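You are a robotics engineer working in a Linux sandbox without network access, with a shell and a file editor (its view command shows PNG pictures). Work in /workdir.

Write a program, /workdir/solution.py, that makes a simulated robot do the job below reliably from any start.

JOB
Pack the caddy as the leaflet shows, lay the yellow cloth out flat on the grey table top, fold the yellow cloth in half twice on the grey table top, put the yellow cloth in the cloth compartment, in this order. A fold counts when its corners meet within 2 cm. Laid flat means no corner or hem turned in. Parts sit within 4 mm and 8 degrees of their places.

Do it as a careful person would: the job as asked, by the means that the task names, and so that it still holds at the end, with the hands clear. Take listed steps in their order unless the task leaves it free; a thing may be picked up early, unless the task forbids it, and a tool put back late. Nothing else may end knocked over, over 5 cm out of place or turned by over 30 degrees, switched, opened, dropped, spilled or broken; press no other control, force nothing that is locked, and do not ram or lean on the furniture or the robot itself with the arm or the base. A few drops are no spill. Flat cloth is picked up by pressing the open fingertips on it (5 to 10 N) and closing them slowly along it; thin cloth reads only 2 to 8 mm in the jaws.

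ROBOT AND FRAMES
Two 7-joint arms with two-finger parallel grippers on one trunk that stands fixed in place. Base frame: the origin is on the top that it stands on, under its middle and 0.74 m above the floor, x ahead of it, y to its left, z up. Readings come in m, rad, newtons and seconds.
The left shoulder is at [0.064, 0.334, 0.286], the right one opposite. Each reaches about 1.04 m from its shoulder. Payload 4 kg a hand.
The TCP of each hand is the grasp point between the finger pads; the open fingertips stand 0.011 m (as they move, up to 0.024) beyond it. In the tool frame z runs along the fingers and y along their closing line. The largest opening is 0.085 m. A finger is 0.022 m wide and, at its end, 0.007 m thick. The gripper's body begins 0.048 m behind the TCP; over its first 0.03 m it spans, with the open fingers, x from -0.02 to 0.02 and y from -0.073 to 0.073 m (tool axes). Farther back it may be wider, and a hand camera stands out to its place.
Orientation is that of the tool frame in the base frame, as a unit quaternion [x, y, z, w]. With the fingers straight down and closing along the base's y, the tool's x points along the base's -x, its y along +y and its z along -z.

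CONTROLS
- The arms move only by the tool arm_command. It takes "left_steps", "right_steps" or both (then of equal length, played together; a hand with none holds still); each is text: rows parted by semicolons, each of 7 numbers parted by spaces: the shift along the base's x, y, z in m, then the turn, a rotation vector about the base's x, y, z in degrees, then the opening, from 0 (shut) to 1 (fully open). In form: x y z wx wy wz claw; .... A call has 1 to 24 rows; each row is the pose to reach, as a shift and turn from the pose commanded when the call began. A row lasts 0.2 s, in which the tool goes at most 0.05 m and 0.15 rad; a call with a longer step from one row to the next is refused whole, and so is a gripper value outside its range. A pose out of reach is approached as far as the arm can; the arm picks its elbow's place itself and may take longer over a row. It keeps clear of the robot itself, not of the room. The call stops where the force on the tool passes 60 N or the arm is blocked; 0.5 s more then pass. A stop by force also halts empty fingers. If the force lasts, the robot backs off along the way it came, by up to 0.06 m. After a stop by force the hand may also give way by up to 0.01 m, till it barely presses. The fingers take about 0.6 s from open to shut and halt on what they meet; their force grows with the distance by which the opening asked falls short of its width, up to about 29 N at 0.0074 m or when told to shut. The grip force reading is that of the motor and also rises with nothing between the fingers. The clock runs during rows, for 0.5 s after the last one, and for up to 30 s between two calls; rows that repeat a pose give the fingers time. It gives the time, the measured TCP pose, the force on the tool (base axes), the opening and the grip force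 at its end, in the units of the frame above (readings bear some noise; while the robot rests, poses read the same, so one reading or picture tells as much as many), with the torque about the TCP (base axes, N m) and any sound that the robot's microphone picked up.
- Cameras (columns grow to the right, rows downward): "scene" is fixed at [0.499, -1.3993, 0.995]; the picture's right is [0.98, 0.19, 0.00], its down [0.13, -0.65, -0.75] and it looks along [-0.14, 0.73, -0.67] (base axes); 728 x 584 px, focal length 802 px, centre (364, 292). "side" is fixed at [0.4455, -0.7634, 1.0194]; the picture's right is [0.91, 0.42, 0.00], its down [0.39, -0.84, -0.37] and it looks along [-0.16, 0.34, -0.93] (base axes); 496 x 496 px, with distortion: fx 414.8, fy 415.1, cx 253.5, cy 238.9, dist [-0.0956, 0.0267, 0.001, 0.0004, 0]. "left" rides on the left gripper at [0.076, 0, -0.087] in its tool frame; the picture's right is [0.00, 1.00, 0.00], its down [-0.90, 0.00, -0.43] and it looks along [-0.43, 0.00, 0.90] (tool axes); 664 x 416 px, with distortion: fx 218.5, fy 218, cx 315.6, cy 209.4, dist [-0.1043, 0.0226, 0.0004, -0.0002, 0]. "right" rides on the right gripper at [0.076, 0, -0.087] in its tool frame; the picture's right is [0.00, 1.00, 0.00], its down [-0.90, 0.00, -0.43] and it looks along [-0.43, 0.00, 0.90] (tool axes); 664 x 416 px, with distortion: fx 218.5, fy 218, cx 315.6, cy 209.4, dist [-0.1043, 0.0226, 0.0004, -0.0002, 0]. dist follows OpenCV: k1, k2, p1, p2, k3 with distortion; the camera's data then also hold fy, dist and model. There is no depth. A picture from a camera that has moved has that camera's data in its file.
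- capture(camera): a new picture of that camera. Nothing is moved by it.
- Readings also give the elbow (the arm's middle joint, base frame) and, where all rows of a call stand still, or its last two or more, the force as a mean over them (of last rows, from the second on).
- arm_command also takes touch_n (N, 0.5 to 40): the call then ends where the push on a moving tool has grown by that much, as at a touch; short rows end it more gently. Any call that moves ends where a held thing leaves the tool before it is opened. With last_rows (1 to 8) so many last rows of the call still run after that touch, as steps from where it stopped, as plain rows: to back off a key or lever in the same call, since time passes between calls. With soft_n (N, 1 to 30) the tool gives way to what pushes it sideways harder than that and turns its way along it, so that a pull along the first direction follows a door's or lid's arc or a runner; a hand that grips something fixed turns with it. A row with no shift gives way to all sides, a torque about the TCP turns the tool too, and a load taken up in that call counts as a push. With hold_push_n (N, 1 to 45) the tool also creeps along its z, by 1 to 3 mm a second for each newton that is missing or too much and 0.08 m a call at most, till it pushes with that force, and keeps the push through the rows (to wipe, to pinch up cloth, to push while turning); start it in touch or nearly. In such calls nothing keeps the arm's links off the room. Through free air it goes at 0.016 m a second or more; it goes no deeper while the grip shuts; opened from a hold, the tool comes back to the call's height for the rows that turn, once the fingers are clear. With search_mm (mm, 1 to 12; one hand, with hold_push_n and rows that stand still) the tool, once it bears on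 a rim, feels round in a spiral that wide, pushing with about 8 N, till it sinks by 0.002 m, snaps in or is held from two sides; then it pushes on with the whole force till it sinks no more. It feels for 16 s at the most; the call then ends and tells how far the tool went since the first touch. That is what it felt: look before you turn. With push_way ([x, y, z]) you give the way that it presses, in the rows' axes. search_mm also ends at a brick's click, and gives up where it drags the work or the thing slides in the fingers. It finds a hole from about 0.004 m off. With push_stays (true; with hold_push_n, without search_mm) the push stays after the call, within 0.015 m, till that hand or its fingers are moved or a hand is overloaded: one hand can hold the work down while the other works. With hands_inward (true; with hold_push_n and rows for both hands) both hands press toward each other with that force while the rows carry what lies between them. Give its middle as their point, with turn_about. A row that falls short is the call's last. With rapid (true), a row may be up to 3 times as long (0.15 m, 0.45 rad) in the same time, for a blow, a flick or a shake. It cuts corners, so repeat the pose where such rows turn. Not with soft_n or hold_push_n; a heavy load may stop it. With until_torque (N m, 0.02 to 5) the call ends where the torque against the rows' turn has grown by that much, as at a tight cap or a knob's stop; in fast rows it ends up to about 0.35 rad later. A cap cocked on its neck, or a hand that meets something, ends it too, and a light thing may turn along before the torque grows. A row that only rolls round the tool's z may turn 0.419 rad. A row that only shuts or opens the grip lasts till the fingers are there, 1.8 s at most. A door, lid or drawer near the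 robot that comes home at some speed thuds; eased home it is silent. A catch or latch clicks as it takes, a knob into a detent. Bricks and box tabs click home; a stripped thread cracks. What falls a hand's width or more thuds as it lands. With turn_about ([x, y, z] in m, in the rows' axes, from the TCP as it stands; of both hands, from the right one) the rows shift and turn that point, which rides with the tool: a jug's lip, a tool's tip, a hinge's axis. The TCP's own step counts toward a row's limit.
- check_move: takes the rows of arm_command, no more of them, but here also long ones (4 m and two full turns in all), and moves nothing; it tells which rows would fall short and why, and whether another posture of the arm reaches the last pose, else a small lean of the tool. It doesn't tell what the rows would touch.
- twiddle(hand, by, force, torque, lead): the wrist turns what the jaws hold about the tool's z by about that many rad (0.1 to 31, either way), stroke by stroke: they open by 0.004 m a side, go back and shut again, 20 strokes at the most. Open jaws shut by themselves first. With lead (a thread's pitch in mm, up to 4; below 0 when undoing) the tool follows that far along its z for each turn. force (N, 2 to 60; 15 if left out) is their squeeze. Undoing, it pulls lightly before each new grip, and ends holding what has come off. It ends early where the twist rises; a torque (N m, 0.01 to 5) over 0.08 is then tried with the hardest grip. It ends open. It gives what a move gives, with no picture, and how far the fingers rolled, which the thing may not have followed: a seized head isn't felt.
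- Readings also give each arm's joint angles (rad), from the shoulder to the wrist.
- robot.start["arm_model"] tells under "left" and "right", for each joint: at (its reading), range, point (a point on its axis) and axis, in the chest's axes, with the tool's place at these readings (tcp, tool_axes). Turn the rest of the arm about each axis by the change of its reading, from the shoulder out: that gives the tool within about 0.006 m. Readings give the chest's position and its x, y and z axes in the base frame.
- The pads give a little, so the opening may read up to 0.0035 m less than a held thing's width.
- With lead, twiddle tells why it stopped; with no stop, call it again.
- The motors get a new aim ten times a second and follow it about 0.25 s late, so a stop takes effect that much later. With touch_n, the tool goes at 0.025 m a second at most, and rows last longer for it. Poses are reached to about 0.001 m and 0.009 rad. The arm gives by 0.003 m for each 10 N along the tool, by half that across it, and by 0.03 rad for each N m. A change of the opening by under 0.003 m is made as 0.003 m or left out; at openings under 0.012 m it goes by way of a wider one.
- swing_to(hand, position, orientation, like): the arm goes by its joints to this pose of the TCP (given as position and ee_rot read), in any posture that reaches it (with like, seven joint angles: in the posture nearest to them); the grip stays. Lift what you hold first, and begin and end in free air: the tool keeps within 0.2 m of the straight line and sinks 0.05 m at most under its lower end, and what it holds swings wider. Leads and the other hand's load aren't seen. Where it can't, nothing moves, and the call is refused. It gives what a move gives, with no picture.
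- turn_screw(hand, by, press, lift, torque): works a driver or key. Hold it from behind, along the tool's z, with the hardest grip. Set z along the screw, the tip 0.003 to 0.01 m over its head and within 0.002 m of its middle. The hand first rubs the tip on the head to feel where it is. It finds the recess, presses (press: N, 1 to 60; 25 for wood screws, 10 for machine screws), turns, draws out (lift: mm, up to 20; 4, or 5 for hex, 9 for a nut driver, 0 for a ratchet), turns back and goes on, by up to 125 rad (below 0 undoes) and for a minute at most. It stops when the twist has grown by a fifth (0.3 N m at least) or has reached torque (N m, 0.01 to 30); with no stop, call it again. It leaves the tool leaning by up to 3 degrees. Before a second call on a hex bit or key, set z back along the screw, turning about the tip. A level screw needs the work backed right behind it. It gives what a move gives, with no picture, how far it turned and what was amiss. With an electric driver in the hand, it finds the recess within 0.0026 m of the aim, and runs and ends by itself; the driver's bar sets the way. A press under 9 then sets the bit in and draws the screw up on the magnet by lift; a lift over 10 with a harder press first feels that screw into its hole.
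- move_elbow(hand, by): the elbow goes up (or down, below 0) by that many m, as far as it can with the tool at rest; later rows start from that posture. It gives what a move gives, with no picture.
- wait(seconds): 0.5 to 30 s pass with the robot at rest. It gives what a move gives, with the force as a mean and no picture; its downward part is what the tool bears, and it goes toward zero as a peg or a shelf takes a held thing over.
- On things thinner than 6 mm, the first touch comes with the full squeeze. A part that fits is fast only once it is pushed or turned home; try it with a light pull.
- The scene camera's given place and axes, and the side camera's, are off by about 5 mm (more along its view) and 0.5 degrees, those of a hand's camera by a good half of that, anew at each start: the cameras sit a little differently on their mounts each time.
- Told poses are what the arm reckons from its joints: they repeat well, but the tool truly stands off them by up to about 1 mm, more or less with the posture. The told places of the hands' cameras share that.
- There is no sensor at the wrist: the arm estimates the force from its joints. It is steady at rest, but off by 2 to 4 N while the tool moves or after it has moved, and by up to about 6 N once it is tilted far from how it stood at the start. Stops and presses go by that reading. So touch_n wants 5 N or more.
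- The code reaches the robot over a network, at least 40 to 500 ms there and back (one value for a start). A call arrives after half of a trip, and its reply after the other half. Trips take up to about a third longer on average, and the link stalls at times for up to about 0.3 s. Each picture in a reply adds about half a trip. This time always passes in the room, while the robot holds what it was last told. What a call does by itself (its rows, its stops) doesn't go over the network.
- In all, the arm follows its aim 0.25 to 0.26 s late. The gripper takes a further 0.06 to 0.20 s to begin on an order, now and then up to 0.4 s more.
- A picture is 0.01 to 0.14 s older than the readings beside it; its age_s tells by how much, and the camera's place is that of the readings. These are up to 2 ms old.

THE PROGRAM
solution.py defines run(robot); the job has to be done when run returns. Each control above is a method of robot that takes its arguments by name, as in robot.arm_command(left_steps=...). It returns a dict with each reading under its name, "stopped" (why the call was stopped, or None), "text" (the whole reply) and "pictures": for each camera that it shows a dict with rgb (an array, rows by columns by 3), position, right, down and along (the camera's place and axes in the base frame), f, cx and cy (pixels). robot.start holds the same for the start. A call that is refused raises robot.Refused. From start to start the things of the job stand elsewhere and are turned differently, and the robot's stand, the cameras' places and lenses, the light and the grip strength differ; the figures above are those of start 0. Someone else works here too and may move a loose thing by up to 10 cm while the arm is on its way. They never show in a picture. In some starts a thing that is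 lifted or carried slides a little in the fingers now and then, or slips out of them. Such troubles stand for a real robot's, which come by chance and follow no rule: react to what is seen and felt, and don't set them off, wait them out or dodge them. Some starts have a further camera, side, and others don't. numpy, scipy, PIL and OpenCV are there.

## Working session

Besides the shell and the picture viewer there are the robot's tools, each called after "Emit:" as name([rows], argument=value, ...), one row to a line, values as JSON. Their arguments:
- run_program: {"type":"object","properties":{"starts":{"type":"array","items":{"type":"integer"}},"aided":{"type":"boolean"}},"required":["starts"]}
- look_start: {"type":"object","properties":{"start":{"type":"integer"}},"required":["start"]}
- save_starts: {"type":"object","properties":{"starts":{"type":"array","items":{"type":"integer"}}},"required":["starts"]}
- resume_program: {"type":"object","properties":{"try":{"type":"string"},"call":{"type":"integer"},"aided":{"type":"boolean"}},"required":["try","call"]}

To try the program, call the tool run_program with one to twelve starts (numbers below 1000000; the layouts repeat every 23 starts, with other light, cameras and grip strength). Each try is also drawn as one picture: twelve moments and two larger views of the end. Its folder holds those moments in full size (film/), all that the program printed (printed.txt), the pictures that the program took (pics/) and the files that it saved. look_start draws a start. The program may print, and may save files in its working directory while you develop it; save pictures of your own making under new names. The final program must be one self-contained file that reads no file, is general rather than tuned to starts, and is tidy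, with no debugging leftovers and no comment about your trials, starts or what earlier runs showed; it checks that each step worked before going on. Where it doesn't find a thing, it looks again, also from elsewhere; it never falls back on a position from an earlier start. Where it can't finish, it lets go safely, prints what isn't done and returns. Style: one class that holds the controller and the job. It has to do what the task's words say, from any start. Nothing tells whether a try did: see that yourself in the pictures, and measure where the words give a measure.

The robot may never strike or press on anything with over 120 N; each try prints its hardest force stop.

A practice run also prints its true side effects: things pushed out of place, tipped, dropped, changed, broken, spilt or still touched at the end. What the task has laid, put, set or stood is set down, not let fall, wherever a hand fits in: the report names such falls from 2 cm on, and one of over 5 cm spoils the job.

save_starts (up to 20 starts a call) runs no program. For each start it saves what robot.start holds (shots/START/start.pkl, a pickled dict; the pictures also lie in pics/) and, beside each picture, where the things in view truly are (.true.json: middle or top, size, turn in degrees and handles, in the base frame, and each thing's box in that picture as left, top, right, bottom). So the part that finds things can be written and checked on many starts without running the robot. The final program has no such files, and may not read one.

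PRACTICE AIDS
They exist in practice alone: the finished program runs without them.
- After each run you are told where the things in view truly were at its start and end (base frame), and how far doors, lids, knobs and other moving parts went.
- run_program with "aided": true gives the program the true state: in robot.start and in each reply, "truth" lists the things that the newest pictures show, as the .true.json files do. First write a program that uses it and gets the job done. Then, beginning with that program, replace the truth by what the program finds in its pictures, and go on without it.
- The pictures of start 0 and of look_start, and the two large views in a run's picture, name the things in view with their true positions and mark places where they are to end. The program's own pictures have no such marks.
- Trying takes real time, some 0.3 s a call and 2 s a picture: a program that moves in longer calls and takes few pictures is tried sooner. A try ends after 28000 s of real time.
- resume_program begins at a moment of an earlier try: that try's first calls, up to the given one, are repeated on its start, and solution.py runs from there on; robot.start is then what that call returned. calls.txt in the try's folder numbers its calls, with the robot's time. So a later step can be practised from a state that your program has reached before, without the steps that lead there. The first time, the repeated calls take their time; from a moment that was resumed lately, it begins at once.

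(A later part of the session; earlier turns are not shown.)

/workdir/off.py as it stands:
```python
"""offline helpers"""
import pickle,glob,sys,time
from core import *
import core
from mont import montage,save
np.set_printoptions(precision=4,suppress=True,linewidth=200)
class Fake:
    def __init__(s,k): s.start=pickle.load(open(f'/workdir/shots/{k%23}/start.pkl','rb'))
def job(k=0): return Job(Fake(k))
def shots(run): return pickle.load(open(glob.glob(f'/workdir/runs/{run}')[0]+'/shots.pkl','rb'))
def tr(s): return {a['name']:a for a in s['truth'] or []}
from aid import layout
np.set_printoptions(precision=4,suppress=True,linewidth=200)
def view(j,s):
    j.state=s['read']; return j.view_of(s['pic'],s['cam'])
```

```bash
cd /workdir && cat src/h_flat.py lab.py dryrun.py build.py; cat solution.py
```

```text
    # ---- Laying the cloth flat ----

    def tip_grip(self, corner):
        """A grip across a corner of any shape."""
        inward = heading(angle_of(corner.edges[0]) + corner.angle / 2)
        return Grip(corner.point + 0.022 * inward, across(inward), 0.04, np.zeros(2))

    def corner_grip(self, corner, other):
        """A grip on a corner that, where it can, pleats the edge toward another corner and turns nothing in."""
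        which = np.argmax(corner.edges @ (other.point - corner.point))
        edge = corner.edges[which]
        if abs(corner.angle - np.pi / 2) > 0.4 or edge @ unit(other.point - corner.point) < 0.9:
            return self.tip_grip(corner)
        inward = across(edge) * (1 - 2 * which)
        return Grip(corner.point + 0.025 * edge + 0.012 * inward, edge, 0.036, 0.018 * edge)

    def hanging_shape(self, span):
        """The outline that the cloth is laid down in from grips so far apart, with the room each point needs."""
        if span == 0:
            return np.array([(0, 0, 0.06), (0.07, 0.2, 0.01), (-0.07, 0.2, 0.01), (0.07, 0.3, 0.01),
                             (-0.07, 0.3, 0.01), (0, 0.39, 0.06)])
        if span > 0.31:
            return np.array([(0.2, 0, 0.05), (-0.2, 0, 0.05), (0, 0, 0.01), (0.1, 0.1, 0.01),
                             (-0.1, 0.1, 0.01), (0, 0.2, 0.06)])
        return np.array([(side * CLOTH_SIDE / 4, back * (CLOTH_SIDE - 0.01) / 4, 0.05 if abs(side) == 2 and back % 4 == 0 else 0.01)
                         for side in range(-2, 3) for back in range(5)])

    def plan_airing(self, corners, centre, turn_over=False):
        """A plan to lift the cloth by one corner or two and to lay it down again, or None."""
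        if len(corners) == 1:
            grip = self.tip_grip(corners[0])
            outward = across(grip.closing)
            return self.plan_lay([grip], grip.point - 0.1 * outward, outward, self.hanging_shape(0), 0.34, [0])
        grips = [self.corner_grip(*pair) for pair in (corners, corners[::-1])]
        line = grips[1].point - grips[0].point
        side = across(unit(line))
        aside = (centre - grips[0].point) @ side
        shape = self.hanging_shape(np.linalg.norm(line))
        ways = [(centre, np.sign(aside) * (side if turn_over else -side))]
        if abs(aside) < 0.04:
            ways = [(centre - aside * side, way) for way in (side, -side)]
        plans = [self.plan_lay(grips, *way, shape, shape[:, 1].max() - 0.05, DRAGS) for way in ways]
        return max(filter(None, plans), key=lambda plan: plan["worth"], default=None)

    def stretch(self, plan):
        """Draw the hands apart till the cloth between them is taut, and plan anew how to lay it down."""
        poses = {hand: self.pose(hand) for hand in HANDS}
        line = (tip_of(poses["left"]) - tip_of(poses["right"]))[:2]
        ways = {hand: np.r_[sign * unit(line), np.zeros(5)] for hand, sign in zip(HANDS, (1, -1))}
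        steps = np.arange(0.002, max(0.38 - np.linalg.norm(line), 0.006) / 2, 0.002)
        paths = {hand: poses[hand] + np.outer(steps, ways[hand]) for hand in HANDS}
        count = max(np.r_[np.minimum(*(self.slack(hand, paths[hand]) for hand in HANDS)) > 0, False].argmin(), 1)
        self.play({hand: path[:count] for hand, path in paths.items()}, touch_n=6)
        self.move({hand: self.pose(hand) - 0.004 * ways[hand] for hand in HANDS})
        tips = np.array([tip_of(self.pose(hand)) for hand in HANDS])
        slides = [placed(np.r_[0, 0, plan["turned"]], plan["grips"][hand].slide) for hand in HANDS]
        grips = [Grip(tip[:2] - slide, -across(heading(self.pose(hand)[3])), 0.0, slide)
                 for hand, tip, slide in zip(HANDS, tips, slides)]
        forward = across(unit(line)) * np.sign(across(line) @ plan["forward"])
        shape = self.hanging_shape(np.linalg.norm(tips[0] - tips[1]))
        return self.plan_lay(grips, tips[:, :2].mean(0), forward, shape, shape[:, 1].max() - 0.05, DRAGS,
                             lifted=tips[:, 2].mean()) or plan

    def air(self, plan, smooth=True):
        """Lift the cloth, stretch it if both hands hold it, and lay it down."""
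        if not self.lift(plan):
            return
        if len(plan["paths"]) == 2 and self.grips_hold(HANDS):
            taut = self.stretch(plan)
            if taut is not plan:
                self.follow(taut, slice(1, -6), 0.03)
            plan = taut
        self.released = np.array([tip_of(path[-1])[:2] for path in plan["paths"].values()])
        self.lay(plan, smooth)

    def rate_corner(self, view, outline, corner):
        """The log of the chance that a corner of the outline is one of the cloth's own, lying alone.

        Such a corner is smooth, stands out from the heap and casts no shadow on the table.
        """
        span = np.arange(-0.06, 0.0601, 0.001)
        offsets = np.dstack(np.meshgrid(span, span))
        reach = np.linalg.norm(offsets, axis=2)
        light = np.log(self.sample(view, view["rgb"][..., :2].sum(2, np.float32), level(corner.point + offsets, 0.002)) + 5)
        cloth = cv2.fillPoly(np.zeros(reach.shape, np.uint8), [np.int32(1000 * (outline - corner.point) + 60.5)], 1)
        inside, outside = ndimage.distance_transform_edt(cloth) > 3.5, ndimage.distance_transform_edt(1 - cloth)
        rim, table = (outside > 3) & (outside < 7) & (reach < 0.03), (outside > 18) & (outside < 28) & (reach < 0.05)
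        shadow = np.median(light[table]) - np.median(light[rim])
        smooth = ndimage.gaussian_filter(light * inside, 2) / (ndimage.gaussian_filter(inside * 1.0, 2) + 1e-6)
        rough = np.log(np.hypot(*np.gradient(smooth))[inside & (reach < 0.05)].mean() + 0.001) + 4.4
        odds = (0.6 - 13 * np.clip(shadow, 0, 0.3) - 1.6 * rough + 3 * np.clip(np.pi / 2 - corner.angle, -0.3, 0.3)
                + 12 * (min(np.linalg.norm(corner.point - middle_of(outline)), 0.18) - 0.13) + 10 * (min(*corner.lengths, 0.1) - 0.03))
        return -np.logaddexp(0, -np.nan_to_num(odds, nan=-3)) - 0.1 * rough

    def beside(self, outline, corner, way):
        """A spot on the outline a little way from a corner, as a corner to grip."""
        index = np.linalg.norm(outline - corner.point, axis=1).argmin() + 30 * way
        behind, point, ahead = outline[(index + np.array([-10, 0, 10])) % len(outline)]
        edges = np.array([unit(ahead - point), unit(behind - point)])
        return Corner(point, edges, np.zeros(2), (angle_of(edges[1]) - angle_of(edges[0])) % (2 * np.pi))

    def choices(self, view, outline, stuck):
        """The corners to lift the cloth by, one or two at a time, with the most promising first."""
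        share = area_of(outline) / CLOTH_SIDE ** 2
        rated = [(self.rate_corner(view, outline, corner), corner) for corner in corners_of(outline)]
        options = [(rate - 1 - (len(self.released) == 1) - 20 * max(share - 0.45, 0) + 5 * stuck, [corner]) for rate, corner in rated]
        for (rate, corner), (other_rate, other) in itertools.combinations(sorted(rated, key=lambda item: -item[0]), 2):
            line = other.point - corner.point
            length = np.linalg.norm(line)
            worth = rate + other_rate
            again = [np.linalg.norm(self.released - end.point, axis=1).min(initial=1) < 0.06 for end in (corner, other)]
            worth -= 0.15 * sum(again) + (1.5 if share < 0.6 else 0.6) * (all(again) and len(self.released) == 2)
            if length > 0.32:
                options += [(worth - 0.7 - 20 * max(share - 0.5, 0), [corner, self.beside(outline, other, way)]) for way in (1, -1)]
            elif length > 0.12:
                sides = (outline - corner.point) @ across(unit(line))
                bulge = min(sides.max(), -sides.min())
                options.append((worth + 1.5 * np.exp(-((length - CLOTH_SIDE) / 0.035) ** 2 - (bulge / 0.03) ** 2), [corner, other]))
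        return [option[1] for option in sorted(options, key=lambda option: self.dice.normal(0, 0.1) - option[0])]

    def flaws(self, outline):
        """Where an outline falls short of the flat cloth's, worst first; None if it is far from square."""
        if area_of(outline) < 0.86 * CLOTH_SIDE ** 2 or sides_of(frame_of(outline)).min() < 0.245:
            return None
        square, loop = square_near(frame_of(outline)), outline.astype(np.float32)
        flaws = []
        for corner, after in zip(square, np.roll(square, -1, 0)):
            for spots, way in (([corner], unit(corner - square.mean(0))),
                               (corner + np.outer(np.linspace(0.25, 0.75, 9), after - corner), unit(across(corner - after)))):
                depths = [-cv2.pointPolygonTest(loop, tuple(spot), True) for spot in spots]
                flaws.append(Flaw(max(depths), spots[np.argmax(depths)], way))
        return sorted(flaws, key=lambda flaw: -flaw.depth)

    def smooth_out(self, flaws, tried):
        """Spread the cloth toward the worst flaw that is still worth a try. Tells whether there was one."""
        for flaw in flaws:
            before = [earlier.depth for earlier in tried if earlier.way @ flaw.way > 0.9]
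            if flaw.depth < 0.007 or len(tried) > 6 or before and (
                    len(before) > 2 or flaw.depth < FLAT_WITHIN or flaw.depth > before[-1] - 0.002):
                continue
            plan = self.plan_spread(flaw.spot - flaw.way * min(2 * flaw.depth + 0.022, 0.075), flaw.way)
            if plan:
                tried.append(flaw)
                self.spread(*plan)
                return True
        return False

    def plan_turning_over(self, outline):
        """If a corner is cut off, a plan that lays the cloth on its other face, where the flap can be reached."""
        frame = frame_of(outline)
        gaps = np.array([np.linalg.norm(nearest(outline, point) - point) for point in frame])

        def corner(index, other):
            edges = np.array([unit(frame[(index + step) % 4] - frame[index]) for step in (1, -1)])
            past_flap = max(1.4 * gaps[index] - 0.005, 0) * unit(frame[other] - frame[index])
            return Corner(frame[index] + past_flap, edges, np.zeros(2), np.pi / 2)

        worst = gaps.argmax()
        for other in sorted(((worst + 1) % 4, (worst - 1) % 4), key=lambda index: -gaps[index]):
            plan = gaps[worst] > 0.011 and self.plan_airing([corner(worst, other), corner(other, worst)], frame.mean(0), True)
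            if plan:
                return plan
        return None

    def flatten(self):
        """Air and smooth the cloth till it lies flat. Gives its outline."""
        shares, tried = [], []
        for count in range(70):
            outline, view = self.see_cloth()
            flaws = self.flaws(outline)
            if flaws:
                if self.smooth_out(flaws, tried):
                    continue
                if flaws[0].depth < FLAT_WITHIN + 0.0002 * max(count - 30, 0):
                    return outline
                plan = self.plan_turning_over(outline) if tried else None
                if plan:
                    tried = []
                    self.air(plan, smooth=False)
                    continue
            shares.append(area_of(outline) / CLOTH_SIDE ** 2)
            stuck = len(shares) > 2 and shares[-1] < 0.6 and max(shares[-2:]) < shares[-3] + 0.05
            shares, tried = [] if stuck else shares, []
            plans = (self.plan_airing(corners, middle_of(outline)) for corners in self.choices(view, outline, stuck))
            plan = next(filter(None, plans), None)
            if plan:
                self.air(plan)
        raise Unfinished("the cloth could not be laid flat")
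"""cloth experiments"""
from aid import *
def next_exp():
    import os
    q=open('/workdir/queue.txt').read().split()
    open('/workdir/queue.txt','w').write(' '.join(q[1:])); print('EXP',q[0]); return q[0]
def corners(d,tag,cam='scene'):
    d.tag=tag; r=d.robot.capture(camera=cam); d.tag=''
    c=d.truth['yellow cloth']; C=np.array(c['own_corners'])
    print(tag,np.round(C*1000).astype(int).tolist(),c['lies_open'],'w',[round(d.width(h)*1000,1) for h in HANDS]); return C
def spec(point,closing,w,slide=(0,0),lean=(0,0),flip=False,roll=0):
    """point: where the fingers' middle starts"""
    yaw=angle_of(closing)-np.pi/2+np.pi*flip
    p=tip_pose([*point,0],yaw,np.array(lean)+np.array(closing)*roll,w)
    return p,np.array(slide,float)
def gather(d,specs,force=7,step=0.0036,tag=None,travel=True):
    poses={h:d.unwound(h,s[0]) for h,s in specs.items()}
    if travel:
        assert d.travel({h:raised(p,.07) for h,p in poses.items()}),'travel'
    d.move({h:raised(p,.003) for h,p in poses.items()})
    n=max(int((p[6]-.008)/step) for p in poses.values()); paths={}
    for h,p in poses.items():
        ws=np.r_[p[6],p[6],np.linspace(p[6],.008,n+1)[1:],0]; q=np.tile(d.pose(h),(len(ws),1)); q[:,6]=ws
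        q[:,:2]+=np.outer(1-ws/p[6],specs[h][1]); q[:,2]+=tip_reach(ws)-tip_reach(p[6]); paths[h]=q
    d.play({h:q[:2] for h,q in paths.items()},hold_push_n=force)
    for h,q in paths.items(): q[:,2]+=d.pose(h)[2]-q[0,2]
    d.play({h:q[2:] for h,q in paths.items()},hold_push_n=force)
    print('shut',[round(d.width(h)*1000,1) for h in specs],end=' ')
    d.play({h:[raised(d.pose(h),.002)]*2 for h in specs})
    print([round(d.width(h)*1000,1) for h in specs])
def follow(d,base,keys,fwd,step=0.022):
    return d.move({h:np.array([p+[*(fwd*a),z,0,0,0,0] for a,z in keys]) for h,p in base.items()},step)
def look_at(d,c,tag,z=.22,yaw=0):
    d.rise(HANDS,.15)
    d.travel({'left':d.home('left'),'right':d.viewpoint('right',c,z,yaw)}); return corners(d,tag,'right')
def spread(C):
    D=np.linalg.norm(C[:,None,:2]-C[None,:,:2],axis=2); print('max corner gap',round(D.max()*1000))
def see(d,tag):
    d.tag=tag; o,v=d.see_cloth(); d.tag=''; d.shots[-1]['outline']=o
    print(f"{tag} a{area_of(o)/.285**2:.2f}",end=' ')
    return o,v
def sweep(d,plan,keys,step=.022,rapid=False):
    """keys: back,height,tilt (left hand higher)"""
    tips={}; yaws={}; now={h:tip_of(d.pose(h)) for h in HANDS}; mid=(now['left']+now['right'])/2; f=plan['forward']
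    half=np.linalg.norm(now['left']-now['right'])/2; side=across(f)*np.sign(across(f)@(now['left']-mid)[:2])
    for h,sg in zip(HANDS,(1,-1)):
        tips[h]=np.array([now[h]]+[[*(plan['place']-f*b+sg*side*np.sqrt(half**2-t*t/4)),z+sg*t/2] for b,z,t in keys]); yaws[h]=np.full(len(keys)+1,d.pose(h)[3])
    sc,m,p=d.plan_hands(tips,yaws,dict.fromkeys(HANDS,0),0,(0,))
    if m<0: print('margin',round(m,3),end=' ')
    p={h:q[1:] for h,q in p.items()}
    return d.move(p,step,**({'rapid':True} if rapid else {}))
def finish(d,plan):
    d.cloth=(plan["place"]-plan["forward"]*0.14)[None]
    d.let_go(HANDS,.04,{h:-placed(np.r_[0,0,plan["turned"]],g.slide) for h,g in plan["grips"].items()})
def hoist(d,plan):
    d.pinch({h:p[0] for h,p in plan["paths"].items()},{h:g.slide for h,g in plan["grips"].items()})
    d.follow(plan,slice(1,-6),.03); plan=d.stretch(plan); d.follow(plan,slice(1,-6),.03); return plan
def plan_over(d,frame,inner,w,slide,inset=.012,loop=.008,hk=.85,end=.012,diag=0,only=None):
    """classical fold. inner: inner finger's face from the edge; slide: +1 inner stays, -1 outer stays"""
    best=(-np.inf,)
    for turn in range(4):
        if only is not None and turn!=only: continue
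        a,b,c,e=np.roll(frame,turn,0)
        L=np.linalg.norm(b+c-a-e)/2
        if L<.2: continue
        f=unit(b+c-a-e); line=unit(c+e-a-b)
        for hands in (HANDS,HANDS[::-1]):
            tips={};yaws={};grips={}
            for h,(p,q,s) in zip(hands,((a,b,1),(e,c,-1))):
                cl=unit(f+diag*s*line)
                held=p+s*inset*line*(1-diag)+cl*inner; mid=held-cl*w/2
                grips[h]=Grip(mid,cl,w,cl*slide*w/2)
                start=mid+grips[h].slide; shift=start-held
                goal=q+shift+s*line*((held-p)@(s*line))-f*((held-p)@f+loop)
                R=np.linalg.norm(goal-start)/2
                keys=[(0.03,.25),(.2,.72),(.5,1),(.8,.75),(.96,.35)]
                tips[h]=np.array([[*mid,0]]+[[*(start+(goal-start)*t),R*hk*z] for t,z in keys]+[[*goal,end]])
                yaws[h]=np.full(len(tips[h]),angle_of(across(cl)))
            sc,m,paths=d.plan_hands(tips,yaws,dict.fromkeys(hands,w),steady=True)
            if paths: best=max(best,(sc,m,dict(paths=paths,grips=grips,forward=f,turn=turn)),key=lambda x:x[0])
    return best
def rel(d,tag,f,cam='scene',ref=None):
    d.tag=tag; d.robot.capture(camera=cam); d.tag=''
    c=d.truth['yellow cloth']; C=np.array(c['own_corners']); o=d.ref
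    L=lambda P:np.round(np.c_[(P[:,:2]-o)@f,(P[:,:2]-o)@across(f),P[:,2]]*1000).astype(int).tolist()
    print(tag,L(C),'tips',L(np.array([tip_of(d.pose(h)) for h in HANDS])) if d.pose('left')[2]<.3 else '',[float(round(d.width(h)*1000,1)) for h in HANDS])
def raw(d,tag,cam='scene'): d.tag=tag; d.robot.capture(camera=cam); d.tag=''
def over(d,fr,name,inner=.025,w=.034,slide=1,wipe=True,cam=False,**k):
    d.ref=fr.mean(0)
    sc,m,plan=plan_over(d,fr,inner,w,slide,**k); f=plan['forward']; print(name,'margin',round(m,3),np.round(f,2),[round(float(np.hypot(*p[0][4:6])),2) for p in plan['paths'].values()])
    rel(d,' flat',f)
    d.pinch({h:p[0] for h,p in plan['paths'].items()},{h:g.slide for h,g in plan['grips'].items()})
    d.follow(plan,slice(1,4),.02); rel(d,' top',f)
    d.follow(plan,slice(4,None),.02)
    ends={h:d.pose(h) for h in HANDS}
    d.move({h:[p+np.r_[f*o/2,0,0,0,0,o] for o in (.012,.024,.024)] for h,p in ends.items()}); d.rise(HANDS,HOVER)
    rel(d,' off',f,'right')
    if wipe:
        d.spread({h:p[-1]+np.r_[-.025*f,-k.get('end',.012),0,0,0,0] for h,p in plan['paths'].items()},f,.06)
    d.cloth=(d.ref+.07*f)[None]
    o,v=see(d,name); rel(d,'end',f); print(np.round(sides_of(frame_of(o))*1000),'call',d.robot.n); d.crease=-f
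    return o
class F(Dev):
    FLAP=(.025,.025); PINCH=(.034,.034); INSET=(.012,.015); WIPE=.06; ROLL=0; ROT=0
    SHORT=.002; STOW_FLAP=.04; STOW_OPENING=.045; STOW_KEYS=((.17,.18),(.13,.125),(.045,.035),(0,.01)); f=np.array([1.,0]); ref=np.zeros(2)
    def trace(s,tag): rel(s,' '+tag,s.f)
    def axes(s,fr): s.ref=fr.mean(0); s.f=unit(fr[2:].sum(0)-fr[:2].sum(0))
def gap(d):
    C=np.array(d.truth['yellow cloth']['own_corners']); D=np.linalg.norm(C[:,None]-C,axis=2); return np.sort(np.round(D[np.triu_indices(4,1)]*1000)).astype(int).tolist()
def fold(d,o,layers,tag):
    for _ in range(3):
        fr=frame_of(o); frames=[np.roll(fr,k,0) for k in range(4) if sides_of(np.roll(fr,k,0))[1]>.2]
        t=time.time(); fr,plan=max(((q,d.plan_fold(q,layers)) for q in frames),key=lambda x:x[1]['worth'])
        print(f"worth {plan['worth']:.3f} margin {plan['margin']:.3f}",end=' ')
        if plan['worth']>0.008 or _==2: break
        fr,(shift,w)=max(((q,d.place_for_fold(q,layers)) for q in frames),key=lambda x:x[1][1])
        if w<plan['worth']+.002: break
        print('slide',shift,round(w,3),f'{time.time()-t:.0f}s'); d.axes(fr); d.trace('before'); print(gap(d))
        d.slide(fr,shift); o,v=see(d,'slid'); print('off by',frame_of(o).mean(0)-fr.mean(0)-shift[:2],np.round(sides_of(frame_of(o))*1000),gap(d))
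    d.axes(fr); print(np.round(d.f,2),[round(float(np.hypot(*p[0][4:6])),2) for p in plan['paths'].values()]); d.trace('flat')
    d.turn_over(plan); d.cloth=(d.ref+.07*d.f)[None]
    o,v=see(d,tag); d.trace('end'); print(np.round(sides_of(frame_of(o))*1000),gap(d),'call',d.robot.n); return o
def stow(d,o):
    fr=frame_of(o); K=d.own().mean(0); fr=np.roll(fr,-np.linalg.norm(fr-K,axis=1).argmin(),0)
    d.ref=placed(d.caddy,BAY_MIDDLE); d.f=heading(d.caddy[2]); d.stow(fr); o,v=see(d,'bay'); d.trace('end'); print(np.round(d.in_caddy(frame_of(o))*1000-BAY_MIDDLE*1000).tolist(),gap(d))
def carry(d,fr,grip,roll=0,keys=((.17,.18),(.13,.125),(.045,.035),(0,.01)),diag=True,top=.22,wipe=0,stop=False):
    middle=fr.mean(0); start=grip.point+grip.slide; out=unit(fr[0]-middle) if diag else -grip.closing
    bay=placed(d.caddy,BAY_MIDDLE); plans=[]; d.LEVEL=2; n=len(keys); low=start-out*.04
    for q in range(4):
        ahead=heading(d.caddy[2]+np.pi/4*diag+q*np.pi/2); turned=(angle_of(ahead)-angle_of(out)+np.pi)%(2*np.pi)-np.pi
        end=placed(np.r_[bay,turned],start-middle); mid=start-out*((start-middle)@out)
        K=[(grip.point,0,0),(start-out*.005,0,.025),(low,0,.06),(mid,0,.12),(mid,0,top)]
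        K+=[(mid+(end-keys[0][0]*ahead-mid)*s,turned*s,top) for s in np.linspace(0,1,9)[1:]]
        K+=[(end-b*ahead,turned,h+CADDY_FLOOR) for b,h in keys]
        w,m,p=d.plan_hands({'right':np.array([[*s,h] for s,_,h in K])},{'right':angle_of(across(grip.closing))+np.array([k[1] for k in K])},{'right':grip.opening})
        plans.append(dict(worth=w,margin=m,paths=p,forward=ahead))
    plan=max(plans,key=lambda p:p['worth']); P=plan['paths']['right']; print('margin',round(plan['margin'],3),np.round(np.hypot(*P[[0,4,-n,-1],4:6].T),2))
    p0=P[0].copy(); p0[4:6]-=roll*grip.closing; p0[:2]-=roll*grip.closing*.02
    d.ref=middle; d.f=out; d.trace('flat')
    d.pinch({'right':p0},{'right':grip.slide}); print('g',d.state['right_grip_force'],end='')
    d.follow(plan,slice(1,3),.02); rel(d,' low',d.f,'right')
    if stop or min(c[2] for c in d.truth['yellow cloth']['own_corners'])<.03: return print('missed')
    d.follow(plan,slice(3,-n),.03); d.ref=bay; d.f=plan['forward']; d.trace('hang')
    d.follow(plan,slice(-n,None),.02); d.trace('down'); d.cloth=bay[None]
    a=plan['forward']*abs(grip.closing@out)
    d.move({'right':[d.pose('right')+np.r_[a*g/2*(grip.slide@grip.slide>0)*0,0,0,0,0,g] for g in(.012,.024,.024)]}); d.rise(['right'],HOVER)
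    o,v=see(d,'bay'); d.trace('end'); print(np.round(d.in_caddy(frame_of(o))*1000-BAY_MIDDLE*1000).tolist(),gap(d))
"""dry run of solution.py: kinematic robot, stored cloth pictures. usage: dryrun.py start run/start:index ..."""
import os,sys,copy
from ca import *
import dry,aid,solution
from aid import true_room
st=int(sys.argv[1]); ST=[]
for a in sys.argv[2:]:
    if a[0]=='R':
        w,h,t=map(float,a[2:].split(',')); ST.append({**ST[-1],'outline':evenly(placed(np.r_[.22,0,np.radians(t)],np.array([(1,1),(-1,1),(-1,-1),(1,-1)])*(w/2,h/2)),.002)}); continue
    r,ix=a.split(':'); S=shots(r.replace('/','_start')); ST+=[S[int(i)] for i in ix.split(',')]
class Rob(dry.R):
    start=Fake(st).start
    def capture(s,camera): return {'pictures':{camera:ST[0]['pic']},'truth':ST[0]['truth']}
    def arm_command(s,**k):
        r=dry.R.arm_command(s,**k); r.pop('truth',None); return r
rob=Rob(None); it=itertools.cycle(ST[int(os.environ.get('SKIP',0)):])
def survey(d): true_room(d,layout(st)); rob.j=d; d.cloth=np.array([[.15,-.18]]); d.rise(HANDS,.36); d.go_home()
def see(d,*a,**k):
    s=next(it); keep=d.state; d.state=s['read']; d.mount['right']=s['mount']; v=d.view_of(s['pic'],'right'); d.state=keep
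    d.rise(HANDS,HOVER); d.go_home(); d.truth.update(tr(s)); d.shots.append(dict(s)); d.cloth=s['outline']; return s['outline'],v
if os.environ.get('SIM'):
    FR=[frame_of(ST[-1]['outline'])]
    it=({**ST[-1],'outline':evenly(FR[0],.002)} for _ in itertools.count())
    _s,_t=core.Job.slide,core.Job.turn_over
    def slide(d,fr,sh): r=_s(d,fr,sh); FR[0]=d.moved(fr,sh); return r
    def turn_over(d,plan):
        r=_t(d,plan); q=FR[0]; f=plan['forward']; t=(q-q.mean(0))@f; FR[0]=q-np.outer(np.minimum(t,0),f); return r
    core.Job.slide,core.Job.turn_over=slide,turn_over
_i=aid.Dev.__init__
def init(d,r): _i(d,r); rob.j=d
aid.Dev.__init__=init
core.Job.survey=survey; core.Job.see_cloth=see; core.Job.pack_part=lambda *a,**k:True; core.Job.pack=lambda *a,**k:True
os.makedirs(f'/tmp/dry_start{st}',exist_ok=True); os.chdir(f'/tmp/dry_start{st}'); solution.run(rob)
import glob,sys
src=''.join(open(f).read() for f in sorted(glob.glob('/workdir/src/*.py')))
open('/workdir/core.py','w').write(src)
if len(sys.argv)>1: open('/workdir/solution.py','w').write(src)
import sys; sys.path.insert(0,'/workdir')
from lab import *
V=dict(A=dict(FLAP=(.041,.041),WIPE=.085),B=dict(),C=dict(INSET=(.022,.024)),D=dict(FLAP=(.02,.03),PINCH=(.03,.04),ROLL=.04))
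def job(d):
    true_room(d,layout(my_start())); d.cloth=np.array([[.23,-.02]]); vars(d).update(V[next_exp()])
    o,v=see(d,'S0')
    o=fold(d,o,1,'S1'); o=fold(d,o,2,'S2')
def run(robot): main(robot,job,F)
```

```bash
cd /workdir && cat aid.py; cat pv.py; cat dry.py; ls runs | tail -30; cat runs/045_start12/solution.py | head -60
```

```text
"""dev subclass: logging, truth"""
import sys, time, pickle, traceback
from core import *
import core
np.set_printoptions(precision=3,suppress=True,linewidth=200)
class Tap:
    def __init__(s,robot,job): s._r=robot; s._j=job; s.start=robot.start; s.Refused=robot.Refused; s.n=0
    def __getattr__(s,k):
        f=getattr(s._r,k)
        def g(**kw):
            t=time.time(); r=f(**kw); s.n+=1; j=s._j
            if 'truth' in r and k=='capture': j.truth.update({a['name']:a for a in r['truth']})
            if k=='capture':
                c=kw['camera']; j.shots.append(dict(cam=c,tag=j.tag,pic=r['pictures'][c],truth=r.get('truth'),n=s.n,mount=j.mount.get(c,np.zeros(6)).copy(),read={a:b for a,b in j.state.items() if a not in('pictures','truth','arm_model','text')},marks=[]))
                cl={a['name']:a for a in r.get('truth') or []}.get('yellow cloth')
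                j.log(f'[{s.n}] cap {len(j.shots)-1} {c} {j.tag}',cl and (cl['own_corners'],cl['lies_open']) or '')
            elif 'left_position' in r:
                for h in HANDS:
                    if h+'_steps' in kw or kw.get('hand')==h:
                        j.log(f"[{s.n}] {k[:5] if k!='arm_command' else ''} t={r['time']:.0f} rt={time.time()-t:.0f} {h[0]} n={kw.get(h+'_steps','').count(';')+1} p={r[h+'_position']} F={r[h+'_wrist_force']} w={r[h+'_width']} g={r[h+'_grip_force']} q={np.round(r[h+'_joint angles'],1).tolist()} ev={(r[h+'_elbow'][0]+r[h+'_elbow'][1])*.707:.2f} {str(r['stopped'] or '')[:100]}")
            return r
        return g
class Dev(Job):
    def __init__(s,robot):
        s.LOG=open('log.txt','w'); s.shots=[]; s.tag=''; s.truth={a['name']:a for a in robot.start.get('truth') or []}
        st=dict(robot.start)
        if 'arm_model' not in st:
            S=pickle.load(open('/workdir/shots/1/start.pkl','rb')); st['arm_model']=S['arm_model']; st['chest position']=S['chest position']
        t=Tap(robot,s); t.start=st
        Job.__init__(s,t)
        for h in HANDS:
            if st[h+'_grip_force']>8: s.opening[h]=0.0
    def log(s,*a): print(*a,file=s.LOG,flush=True)
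    def note(s,*a): s.log('##',*a)
    def cap(s,c,tag): s.tag=tag; v=s.look(c); s.tag=''; return v
    def own(s): return np.array(s.truth['yellow cloth']['own_corners'])[:,:2]
    def dump(s): pickle.dump(s.shots,open('shots.pkl','wb'))
def main(robot,job,cls=Dev):
    d=cls(robot)
    try: job(d)
    except Exception: traceback.print_exc()
    d.dump()
def true_room(d,T):
    l=T['leaflet']; ex=heading(np.radians(l['yaw'])); c=np.array(l['centre'][:2])-ex*.21-across(ex)*.0965
    d.leaflet=np.r_[c,np.radians(l['yaw'])]
    cd=T['optics caddy']; d.caddy=np.array([*cd['centre'][:2],np.radians(cd['yaw'])])
def layout(k):
    import json
    T={}
    for c in('scene','left','right','side'):
        for t in json.load(open(f'/workdir/shots/{k%23}/pics/000_{c}.true.json'))['things']: T[t['name']]=t
    return T
def my_start():
    import os,re
    return int(re.search(r'start(\d+)',os.getcwd()).group(1))
"""pv.py run[,run] tagregex cam(s) size cols [span]: crops round the cloth"""
import sys,re,pickle,glob,cv2,numpy as np
runs=sys.argv[1].split(','); rx=sys.argv[2]; cams=sys.argv[3].split(','); size=int(sys.argv[4]); cols=int(sys.argv[5]); span=float(sys.argv[6]) if len(sys.argv)>6 else .2
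T=[]
for r in runs:
  for dd in sorted(glob.glob('runs/'+r.replace('/','_start')+('' if '/' in r else '_*'))):
    for s in pickle.load(open(dd+'/shots.pkl','rb')):
        if s['cam'] not in cams or not re.fullmatch(rx,s['tag']): continue
        p=s['pic']; c=[t for t in s['truth'] or [] if t['name']=='yellow cloth']
        if not c: continue
        P=np.array(c[0]['centre'])-p['position']; z=P@p['along']; u=p['cx']+p['f']*(P@p['right'])/z; v=p['cy']+p['f']*(P@p['down'])/z
        h=min(p['f']*span/z,210); M=np.array([[2*h/size,0,u-h],[0,2*h/size,v-h]])
        im=cv2.warpAffine(np.ascontiguousarray(p['rgb']),M,(size,size),flags=cv2.INTER_CUBIC|cv2.WARP_INVERSE_MAP)
        cv2.putText(im,dd[5:].replace('_start','/')+' '+s['tag'],(3,12),0,.42,(255,0,0),1); T.append(im)
while len(T)%cols: T.append(T[0]*0)
cv2.imwrite('v/a.png',np.vstack([np.hstack(T[i:i+cols]) for i in range(0,len(T),cols)])[...,::-1])
from off import *
class R:
    class Refused(Exception): pass
    def __init__(s,j): s.j=j
    def arm_command(s,**k):
        j=s.j; st=dict(j.state)
        for h in HANDS:
            if h+'_steps' in k:
                T=np.array([r.split() for r in k[h+'_steps'].split(';')],float); assert len(T)<=24
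                assert np.linalg.norm(np.diff(np.r_[np.zeros((1,3)),T[:,:3]],axis=0),axis=1).max()<(.15 if k.get('rapid') else .05)
                r=T[-1]; st[h+'_position']=list(st[h+'_position']+r[:3]); st[h+'_ee_rot']=list((Rotation.from_rotvec(r[3:6],degrees=True)*Rotation.from_quat(st[h+'_ee_rot'])).as_quat()); st[h+'_width']=max(r[6]*.085,.002)
                st[h+'_elbow']=j.elbows(h,np.array(st[h+'_position'])-Rotation.from_quat(st[h+'_ee_rot']).apply([0,0,.31]))
        st['stopped']=None; return st
    def swing_to(s,**k): return s.j.state
    move_elbow=wait=swing_to
043_start11
044_start14
045_start12
045_start13
045_start14
045_start15
045_start16
045_start17
045_start18
045_start19
045_start20
045_start21
045_start22
045_start23
046_start1
047_start1
048_start1
049_start1
050_start1
051_start1
052_start1
053_start1
054_start1
055_start1
056_start1
057_start1
058_start1
059_start1
060_start1
061_start1
import sys; sys.path.insert(0,'/workdir')
from lab import *
class D(Dev):
    n=0
    def see_cloth(s,*a,**k):
        s.tag=f'S{s.n}'; o,v=Dev.see_cloth(s,*a,**k); s.shots[-1]['outline']=o; s.tag=''; s.shot=s.shots[-1]
        f=s.flaws(o); print(f"|{s.n}:{area_of(o)/.285**2*100:.0f}"+(f"g{f[0].depth*1000:.0f}" if f else ''),end=''); s.n+=1
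        return o,v
    def spread(s,*a): print('s',end=''); Dev.spread(s,*a)
    def air(s,plan,smooth=True):
        s.shot['grips']=list(plan['grips'].values()); print('F' if not smooth else 'aA'[len(plan['grips'])-1],end=''); Dev.air(s,plan,smooth)
    def lay(s,plan,*a):
        if s.folding: s.tag='hang'; s.robot.capture(camera='scene'); s.tag=''
        r=Dev.lay(s,plan,*a)
        if not r: print('!',end='')
        return r
    folding=False
def gaps(d,tag):
    c=d.truth['yellow cloth']; C=np.array(c['own_corners']); f=getattr(d,'crease',np.array([1,0])); L=np.c_[C[:,:2]@f,C[:,:2]@across(f),C[:,2]]; L[:,:2]-=L[:,:2].mean(0)
    print(f"\n{tag} [{d.robot.n}]",np.round(L*1000).astype(int).tolist(),c['lies_open'],end=' ')
def job(d):
    k=my_start(); d.survey()
    try:
        for name in PARTS: d.pack_part(name)
    except Unfinished as e: print(e)
    print(f"packed {d.state['time']:.0f}s",list(d.fallen),end=''); o=d.flatten(); gaps(d,'flat'); d.folding=True
    d.FOLD_DRAGS=(.04,)
    o=d.fold(o,0,.034,.012,.002); gaps(d,'f1'); print(np.round(sides_of(frame_of(o))*1000),end='')
    w=(.06,.045,.075)[k%3]
    o=d.fold(o,0,w,.014,.004); gaps(d,f'f2 w{w}'); print(np.round(sides_of(frame_of(o))*1000),end='')
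    d.STOW_OFFSET,d.STOW_OPENING,d.STOW_ALONG,d.STOW_BACK=[(0,.085,1,0),(.03,.06,1,.5),(.055,.05,1,.7),(0,.06,0,0)][k%4]
    d.stow(o); o,v=d.see_cloth(); gaps(d,f'stow{k%4} m{d.stow_margin:.3f}'); print(np.round(d.in_caddy(frame_of(o).mean(0))-BAY_MIDDLE,3))
def run(robot): main(robot,job,D)
```

```bash
cd /workdir && for r in 057 058 059 060 061; do echo == $r; cat runs/${r}_start1/printed.txt; done; python3 pv.py 058,059,060,061 'S1|S2' right 330 4 .17
```

```text
== 057
EXP bac
S0 a0.24  start [[-20, -4, 17], [-16, -17, 7], [-2, -7, 32], [-12, -17, 21]] tips  [60.4, 85.2]
m 0.004 b [[-16, -9, 9], [-11, -24, 7], [-2, -30, 13], [-7, -32, 10]] tips  [60.4, 74.8]
[6, 9, 12, 16, 24, 25]
m 0.05 a [[-10, -9, 10], [-5, -25, 7], [5, -32, 12], [-1, -32, 10]] tips  [60.4, 70.8]
[6, 9, 13, 16, 24, 27]
m 0.011 c [[-10, -8, 9], [-5, -25, 7], [5, -32, 12], [-1, -32, 10]] tips  [60.4, 3.2]
[6, 9, 13, 17, 25, 28]
S1 a0.27  end [[-10, -8, 9], [-5, -25, 7], [5, -32, 12], [-1, -32, 10]] tips  [60.4, 85.2]
[6, 9, 13, 17, 25, 28]
== 058
EXP A
S0 a0.97 worth 0.008 margin 0.019 slide [ 0.03  -0.02  -0.075] 0.012 4s
 before [[-141, 138, 6], [142, 130, 1], [144, -136, 3], [-140, -144, 4]] tips  [40.0, 85.2]
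[266, 282, 283, 284, 393, 395]
slid a0.95 off by [-0.005  0.003] [285. 284. 269. 276.] [261, 277, 284, 285, 388, 394]
worth 0.011 margin 0.030 [0.1  0.99] [0.1, 0.0]
 flat [[-139, 139, 6], [137, 128, 1], [146, -133, 3], [-138, -145, 4]] tips  [85.2, 85.2]
 pinched [[-112, 139, 1], [138, 128, 1], [142, -143, 5], [-112, -145, 1]] tips [[-99, 135, 3], [-98, -131, 2]] [2.4, 1.9]
 down [[77, 131, 8], [139, 128, 1], [143, -143, 5], [88, -136, 3]] tips [[91, 126, 10], [102, -122, 7]] [2.4, 1.9]
 off [[76, 136, 9], [140, 129, 1], [144, -143, 5], [89, -138, 9]] tips [[104, 126, 87], [114, -122, 88]] [23.6, 24.0]
S1 a0.51  end [[159, 129, 18], [170, 129, 1], [142, -151, 5], [142, -143, 6]] tips  [85.2, 85.2]
[290. 141. 289. 143.] [8, 20, 273, 274, 281, 282] call 38
worth -0.069 margin -0.019 slide [ 0.003 -0.002  1.158] -0.004 8s
 before [[137, -59, 18], [138, -70, 1], [-143, -64, 5], [-135, -64, 6]] tips  [85.2, 85.2]
[8, 20, 273, 274, 281, 282]
slid a0.50 off by [0.004 0.001] [142. 288. 142. 289.] [9, 22, 274, 274, 282, 283]
worth -0.003 margin 0.008 [0.61 0.8 ] [0.2, 0.1]
 flat [[-142, 57, 18], [-141, 71, 1], [140, 65, 5], [132, 64, 10]] tips  [85.2, 85.2]
 pinched [[-107, 57, 3], [-136, 66, 1], [136, 62, 5], [128, 61, 7]] tips [[-105, -52, 3], [-103, 46, 6]] [1.9, 6.7]
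 down [[102, 58, 11], [10, 5, 15], [137, 62, 5], [133, 60, 11]] tips [[101, -52, 14], [103, 49, 14]] [1.9, 1.6]
 off [[97, 58, 21], [10, 5, 15], [137, 62, 5], [133, 59, 11]] tips [[114, -51, 87], [114, 48, 88]] [24.0, 23.6]
S2 a0.27  end [[151, 64, 6], [46, -18, 6], [135, 63, 3], [132, 62, 3]] tips  [85.2, 85.2]
[149. 151. 137. 154.] [3, 16, 19, 118, 121, 133] call 75
== 059
EXP B
S0 a0.97 worth 0.003 margin 0.007 slide [ 0.03  -0.031 -0.129] 0.01 3s
 before [[141, -138, 6], [-142, -130, 1], [-144, 136, 3], [140, 144, 4]] tips  [40.0, 85.2]
[266, 282, 283, 284, 393, 395]
slid a0.96 off by [-0.004  0.004] [287. 283. 270. 276.] [261, 279, 284, 285, 388, 395]
worth 0.010 margin 0.026 [-0.16 -0.99] [0.0, 0.1]
 flat [[140, -139, 6], [-138, -128, 1], [-146, 133, 3], [138, 146, 4]] tips  [85.2, 85.2]
 pinched [[141, -138, 5], [-110, -131, 1], [-119, 136, 6], [135, 148, 4]] tips [[-109, -128, 3], [-119, 122, 2]] [1.9, 1.6]
 down [[147, -137, 6], [113, -137, 8], [113, 144, 12], [141, 141, 6]] tips [[114, -135, 10], [112, 131, 7]] [1.9, 1.6]
 off [[149, -136, 5], [124, -129, 25], [150, 139, 7], [140, 144, 5]] tips [[126, -135, 87], [124, 131, 87]] [24.0, 23.6]
S1 a0.50  end [[145, -138, 4], [137, -137, 19], [149, 139, 1], [138, 146, 3]] tips  [60.4, 84.8]
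[284. 140. 289. 143.] [14, 17, 276, 277, 283, 284] call 38
worth -0.159 margin -0.046 slide [-0.003 -0.001  1.438] -0.004 4s
 before [[136, 73, 4], [134, 65, 19], [-141, 73, 1], [-148, 62, 3]] tips  [60.4, 84.8]
[14, 17, 276, 277, 283, 284]
slid a0.50 off by [-0.003  0.002] [142. 283. 142. 288.] [13, 17, 276, 278, 282, 284]
worth -0.003 margin 0.009 [-0.34 -0.94] [0.2, 0.1]
 flat [[140, 75, 4], [137, 67, 19], [-138, 78, 1], [-145, 67, 3]] tips  [85.2, 84.8]
 pinched [[140, 75, 4], [137, 67, 18], [-129, 69, 16], [-136, 66, 6]] tips [[-119, -51, 2], [-117, 47, 5]] [1.9, 1.6]
 down [[145, 73, 4], [145, 70, 10], [110, 76, 26], [-3, -32, 16]] tips [[118, -52, 14], [114, 48, 15]] [1.9, 1.6]
 off [[146, 72, 4], [146, 69, 10], [149, 73, 17], [0, -34, 17]] tips [[130, -53, 86], [126, 48, 86]] [23.6, 23.6]
S2 a0.26  end [[150, 73, 4], [150, 70, 7], [153, 78, 13], [5, -33, 18]] tips  [60.4, 85.2]
[147. 148. 145. 145.] [4, 10, 11, 179, 181, 185] call 70
== 060
EXP C
S0 a0.97 worth 0.005 margin 0.010 slide [ 0.01  -0.041  0.021] 0.011 4s
 before [[141, -138, 6], [-142, -130, 1], [-144, 136, 3], [140, 144, 4]] tips  [40.0, 85.2]
[266, 282, 283, 284, 393, 395]
slid a0.97 off by [-0.001  0.005] [286. 281. 276. 279.] [268, 283, 283, 285, 390, 401]
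worth 0.010 margin 0.026 [-0.05 -1.  ] [0.0, 0.1]
 flat [[144, -138, 5], [-138, -130, 1], [-147, 138, 4], [136, 147, 4]] tips  [85.2, 85.2]
 pinched [[144, -133, 5], [-110, -133, 1], [-121, 137, 5], [129, 152, 4]] tips [[-109, -122, 3], [-120, 116, 2]] [1.9, 1.6]
 down [[147, -132, 6], [117, -134, 7], [102, 134, 5], [130, 152, 5]] tips [[118, -124, 10], [109, 121, 6]] [1.9, 1.6]
 off [[147, -133, 4], [126, -129, 23], [155, 135, 9], [131, 152, 3]] tips [[129, -124, 86], [121, 121, 87]] [24.0, 23.6]
S1 a0.51  end [[143, -133, 4], [141, -135, 12], [155, 138, 1], [128, 151, 4]] tips  [60.7, 85.2]
[287. 151. 289. 138.] [8, 30, 271, 273, 285, 287] call 35
worth -0.153 margin -0.040 slide [0.004 0.041 1.569] -0.014 6s
 before [[-133, -70, 4], [-135, -68, 12], [138, -77, 1], [152, -50, 4]] tips  [60.7, 85.2]
[8, 30, 271, 273, 285, 287]
slid a0.51 off by [-0.004  0.004] [140. 288. 150. 287.] [10, 29, 273, 275, 286, 288]
worth -0.011 margin 0.005 [0.09 1.  ] [0.1, 0.3]
 flat [[-137, -74, 4], [-140, -71, 13], [135, -79, 1], [148, -53, 4]] tips  [85.2, 85.2]
 pinched [[-130, -69, 9], [-127, -61, 5], [132, -80, 1], [145, -54, 4]] tips [[-121, 41, 3], [-117, -36, 6]] [1.6, 1.6]
 down [[84, -53, 6], [109, -62, 10], [134, -81, 1], [145, -54, 3]] tips [[115, 46, 13], [119, -40, 14]] [1.6, 1.6]
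 off [[85, -51, 6], [106, -55, 15], [135, -80, 2], [146, -54, 3]] tips [[127, 47, 86], [131, -43, 88]] [23.6, 24.4]
S2 a0.27  end [[126, -73, 10], [160, -75, 7], [134, -84, 1], [143, -57, 1]] tips  [60.7, 84.8]
[148. 152. 152. 146.] [17, 25, 25, 29, 29, 34] call 67
== 061
EXP D
S0 a0.97 worth -0.000 margin 0.009 slide [ 0.03  -0.031  0.02 ] 0.009 3s
 before [[141, -138, 6], [-142, -130, 1], [-144, 136, 3], [140, 144, 4]] tips  [40.0, 85.2]
[266, 282, 283, 284, 393, 395]
slid a0.96 off by [-0.004  0.004] [285. 284. 270. 277.] [262, 279, 284, 285, 389, 396]
worth 0.009 margin 0.015 [-0.03 -1.  ] [0.0, 0.0]
 flat [[141, -139, 6], [-138, -128, 1], [-146, 134, 3], [139, 145, 4]] tips  [85.2, 85.2]
 pinched [[143, -138, 6], [-117, -126, 0], [-124, 126, 12], [136, 147, 4]] tips [[-114, -122, 2], [-124, 123, 2]] [1.6, 1.6]
 down [[151, -137, 6], [92, -114, 3], [117, 140, 18], [131, 146, 6]] tips [[120, -130, 8], [116, 129, 8]] [0.8, 1.6]
 off [[151, -138, 6], [97, -114, 21], [139, 129, 1], [133, 145, 3]] tips [[132, -130, 86], [128, 130, 87]] [24.0, 24.4]
S1 a0.50  end [[151, -136, 5], [90, -113, 14], [141, 128, 1], [131, 145, 4]] tips  [60.4, 85.2]
[147. 278. 139. 295.] [20, 66, 247, 261, 264, 281] call 37
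worth -0.130 margin -0.032 slide [-0.009 -0.004  1.273] -0.004 5s
 before [[134, 75, 5], [109, 15, 14], [-130, 77, 1], [-147, 67, 4]] tips  [60.4, 85.2]
[20, 66, 247, 261, 264, 281]
slid a0.51 off by [-0.     0.002] [146. 280. 141. 294.] [20, 65, 248, 262, 266, 283]
worth -0.003 margin 0.010 [-0.33 -0.95] [0.2, 0.1]
 flat [[139, 77, 5], [112, 18, 14], [-128, 79, 1], [-144, 69, 3]] tips  [85.2, 85.2]
 pinched [[136, 78, 5], [109, 19, 14], [-111, 68, 11], [-112, 60, 10]] tips [[-114, -49, 3], [-111, 45, 5]] [2.4, 1.9]
 down [[136, 79, 4], [108, 19, 3], [121, 62, 13], [107, 62, 19]] tips [[117, -50, 13], [106, 47, 14]] [2.4, 1.9]
 off [[134, 81, 5], [108, 21, 2], [122, 84, 13], [120, 67, 21]] tips [[131, -54, 87], [117, 51, 87]] [24.4, 24.0]
S2 a0.26  end [[143, 75, 4], [113, 19, 2], [136, 80, 10], [139, 77, 10]] tips  [60.4, 85.2]
[148. 142. 145. 145.] [4, 8, 10, 63, 64, 66] call 71
```

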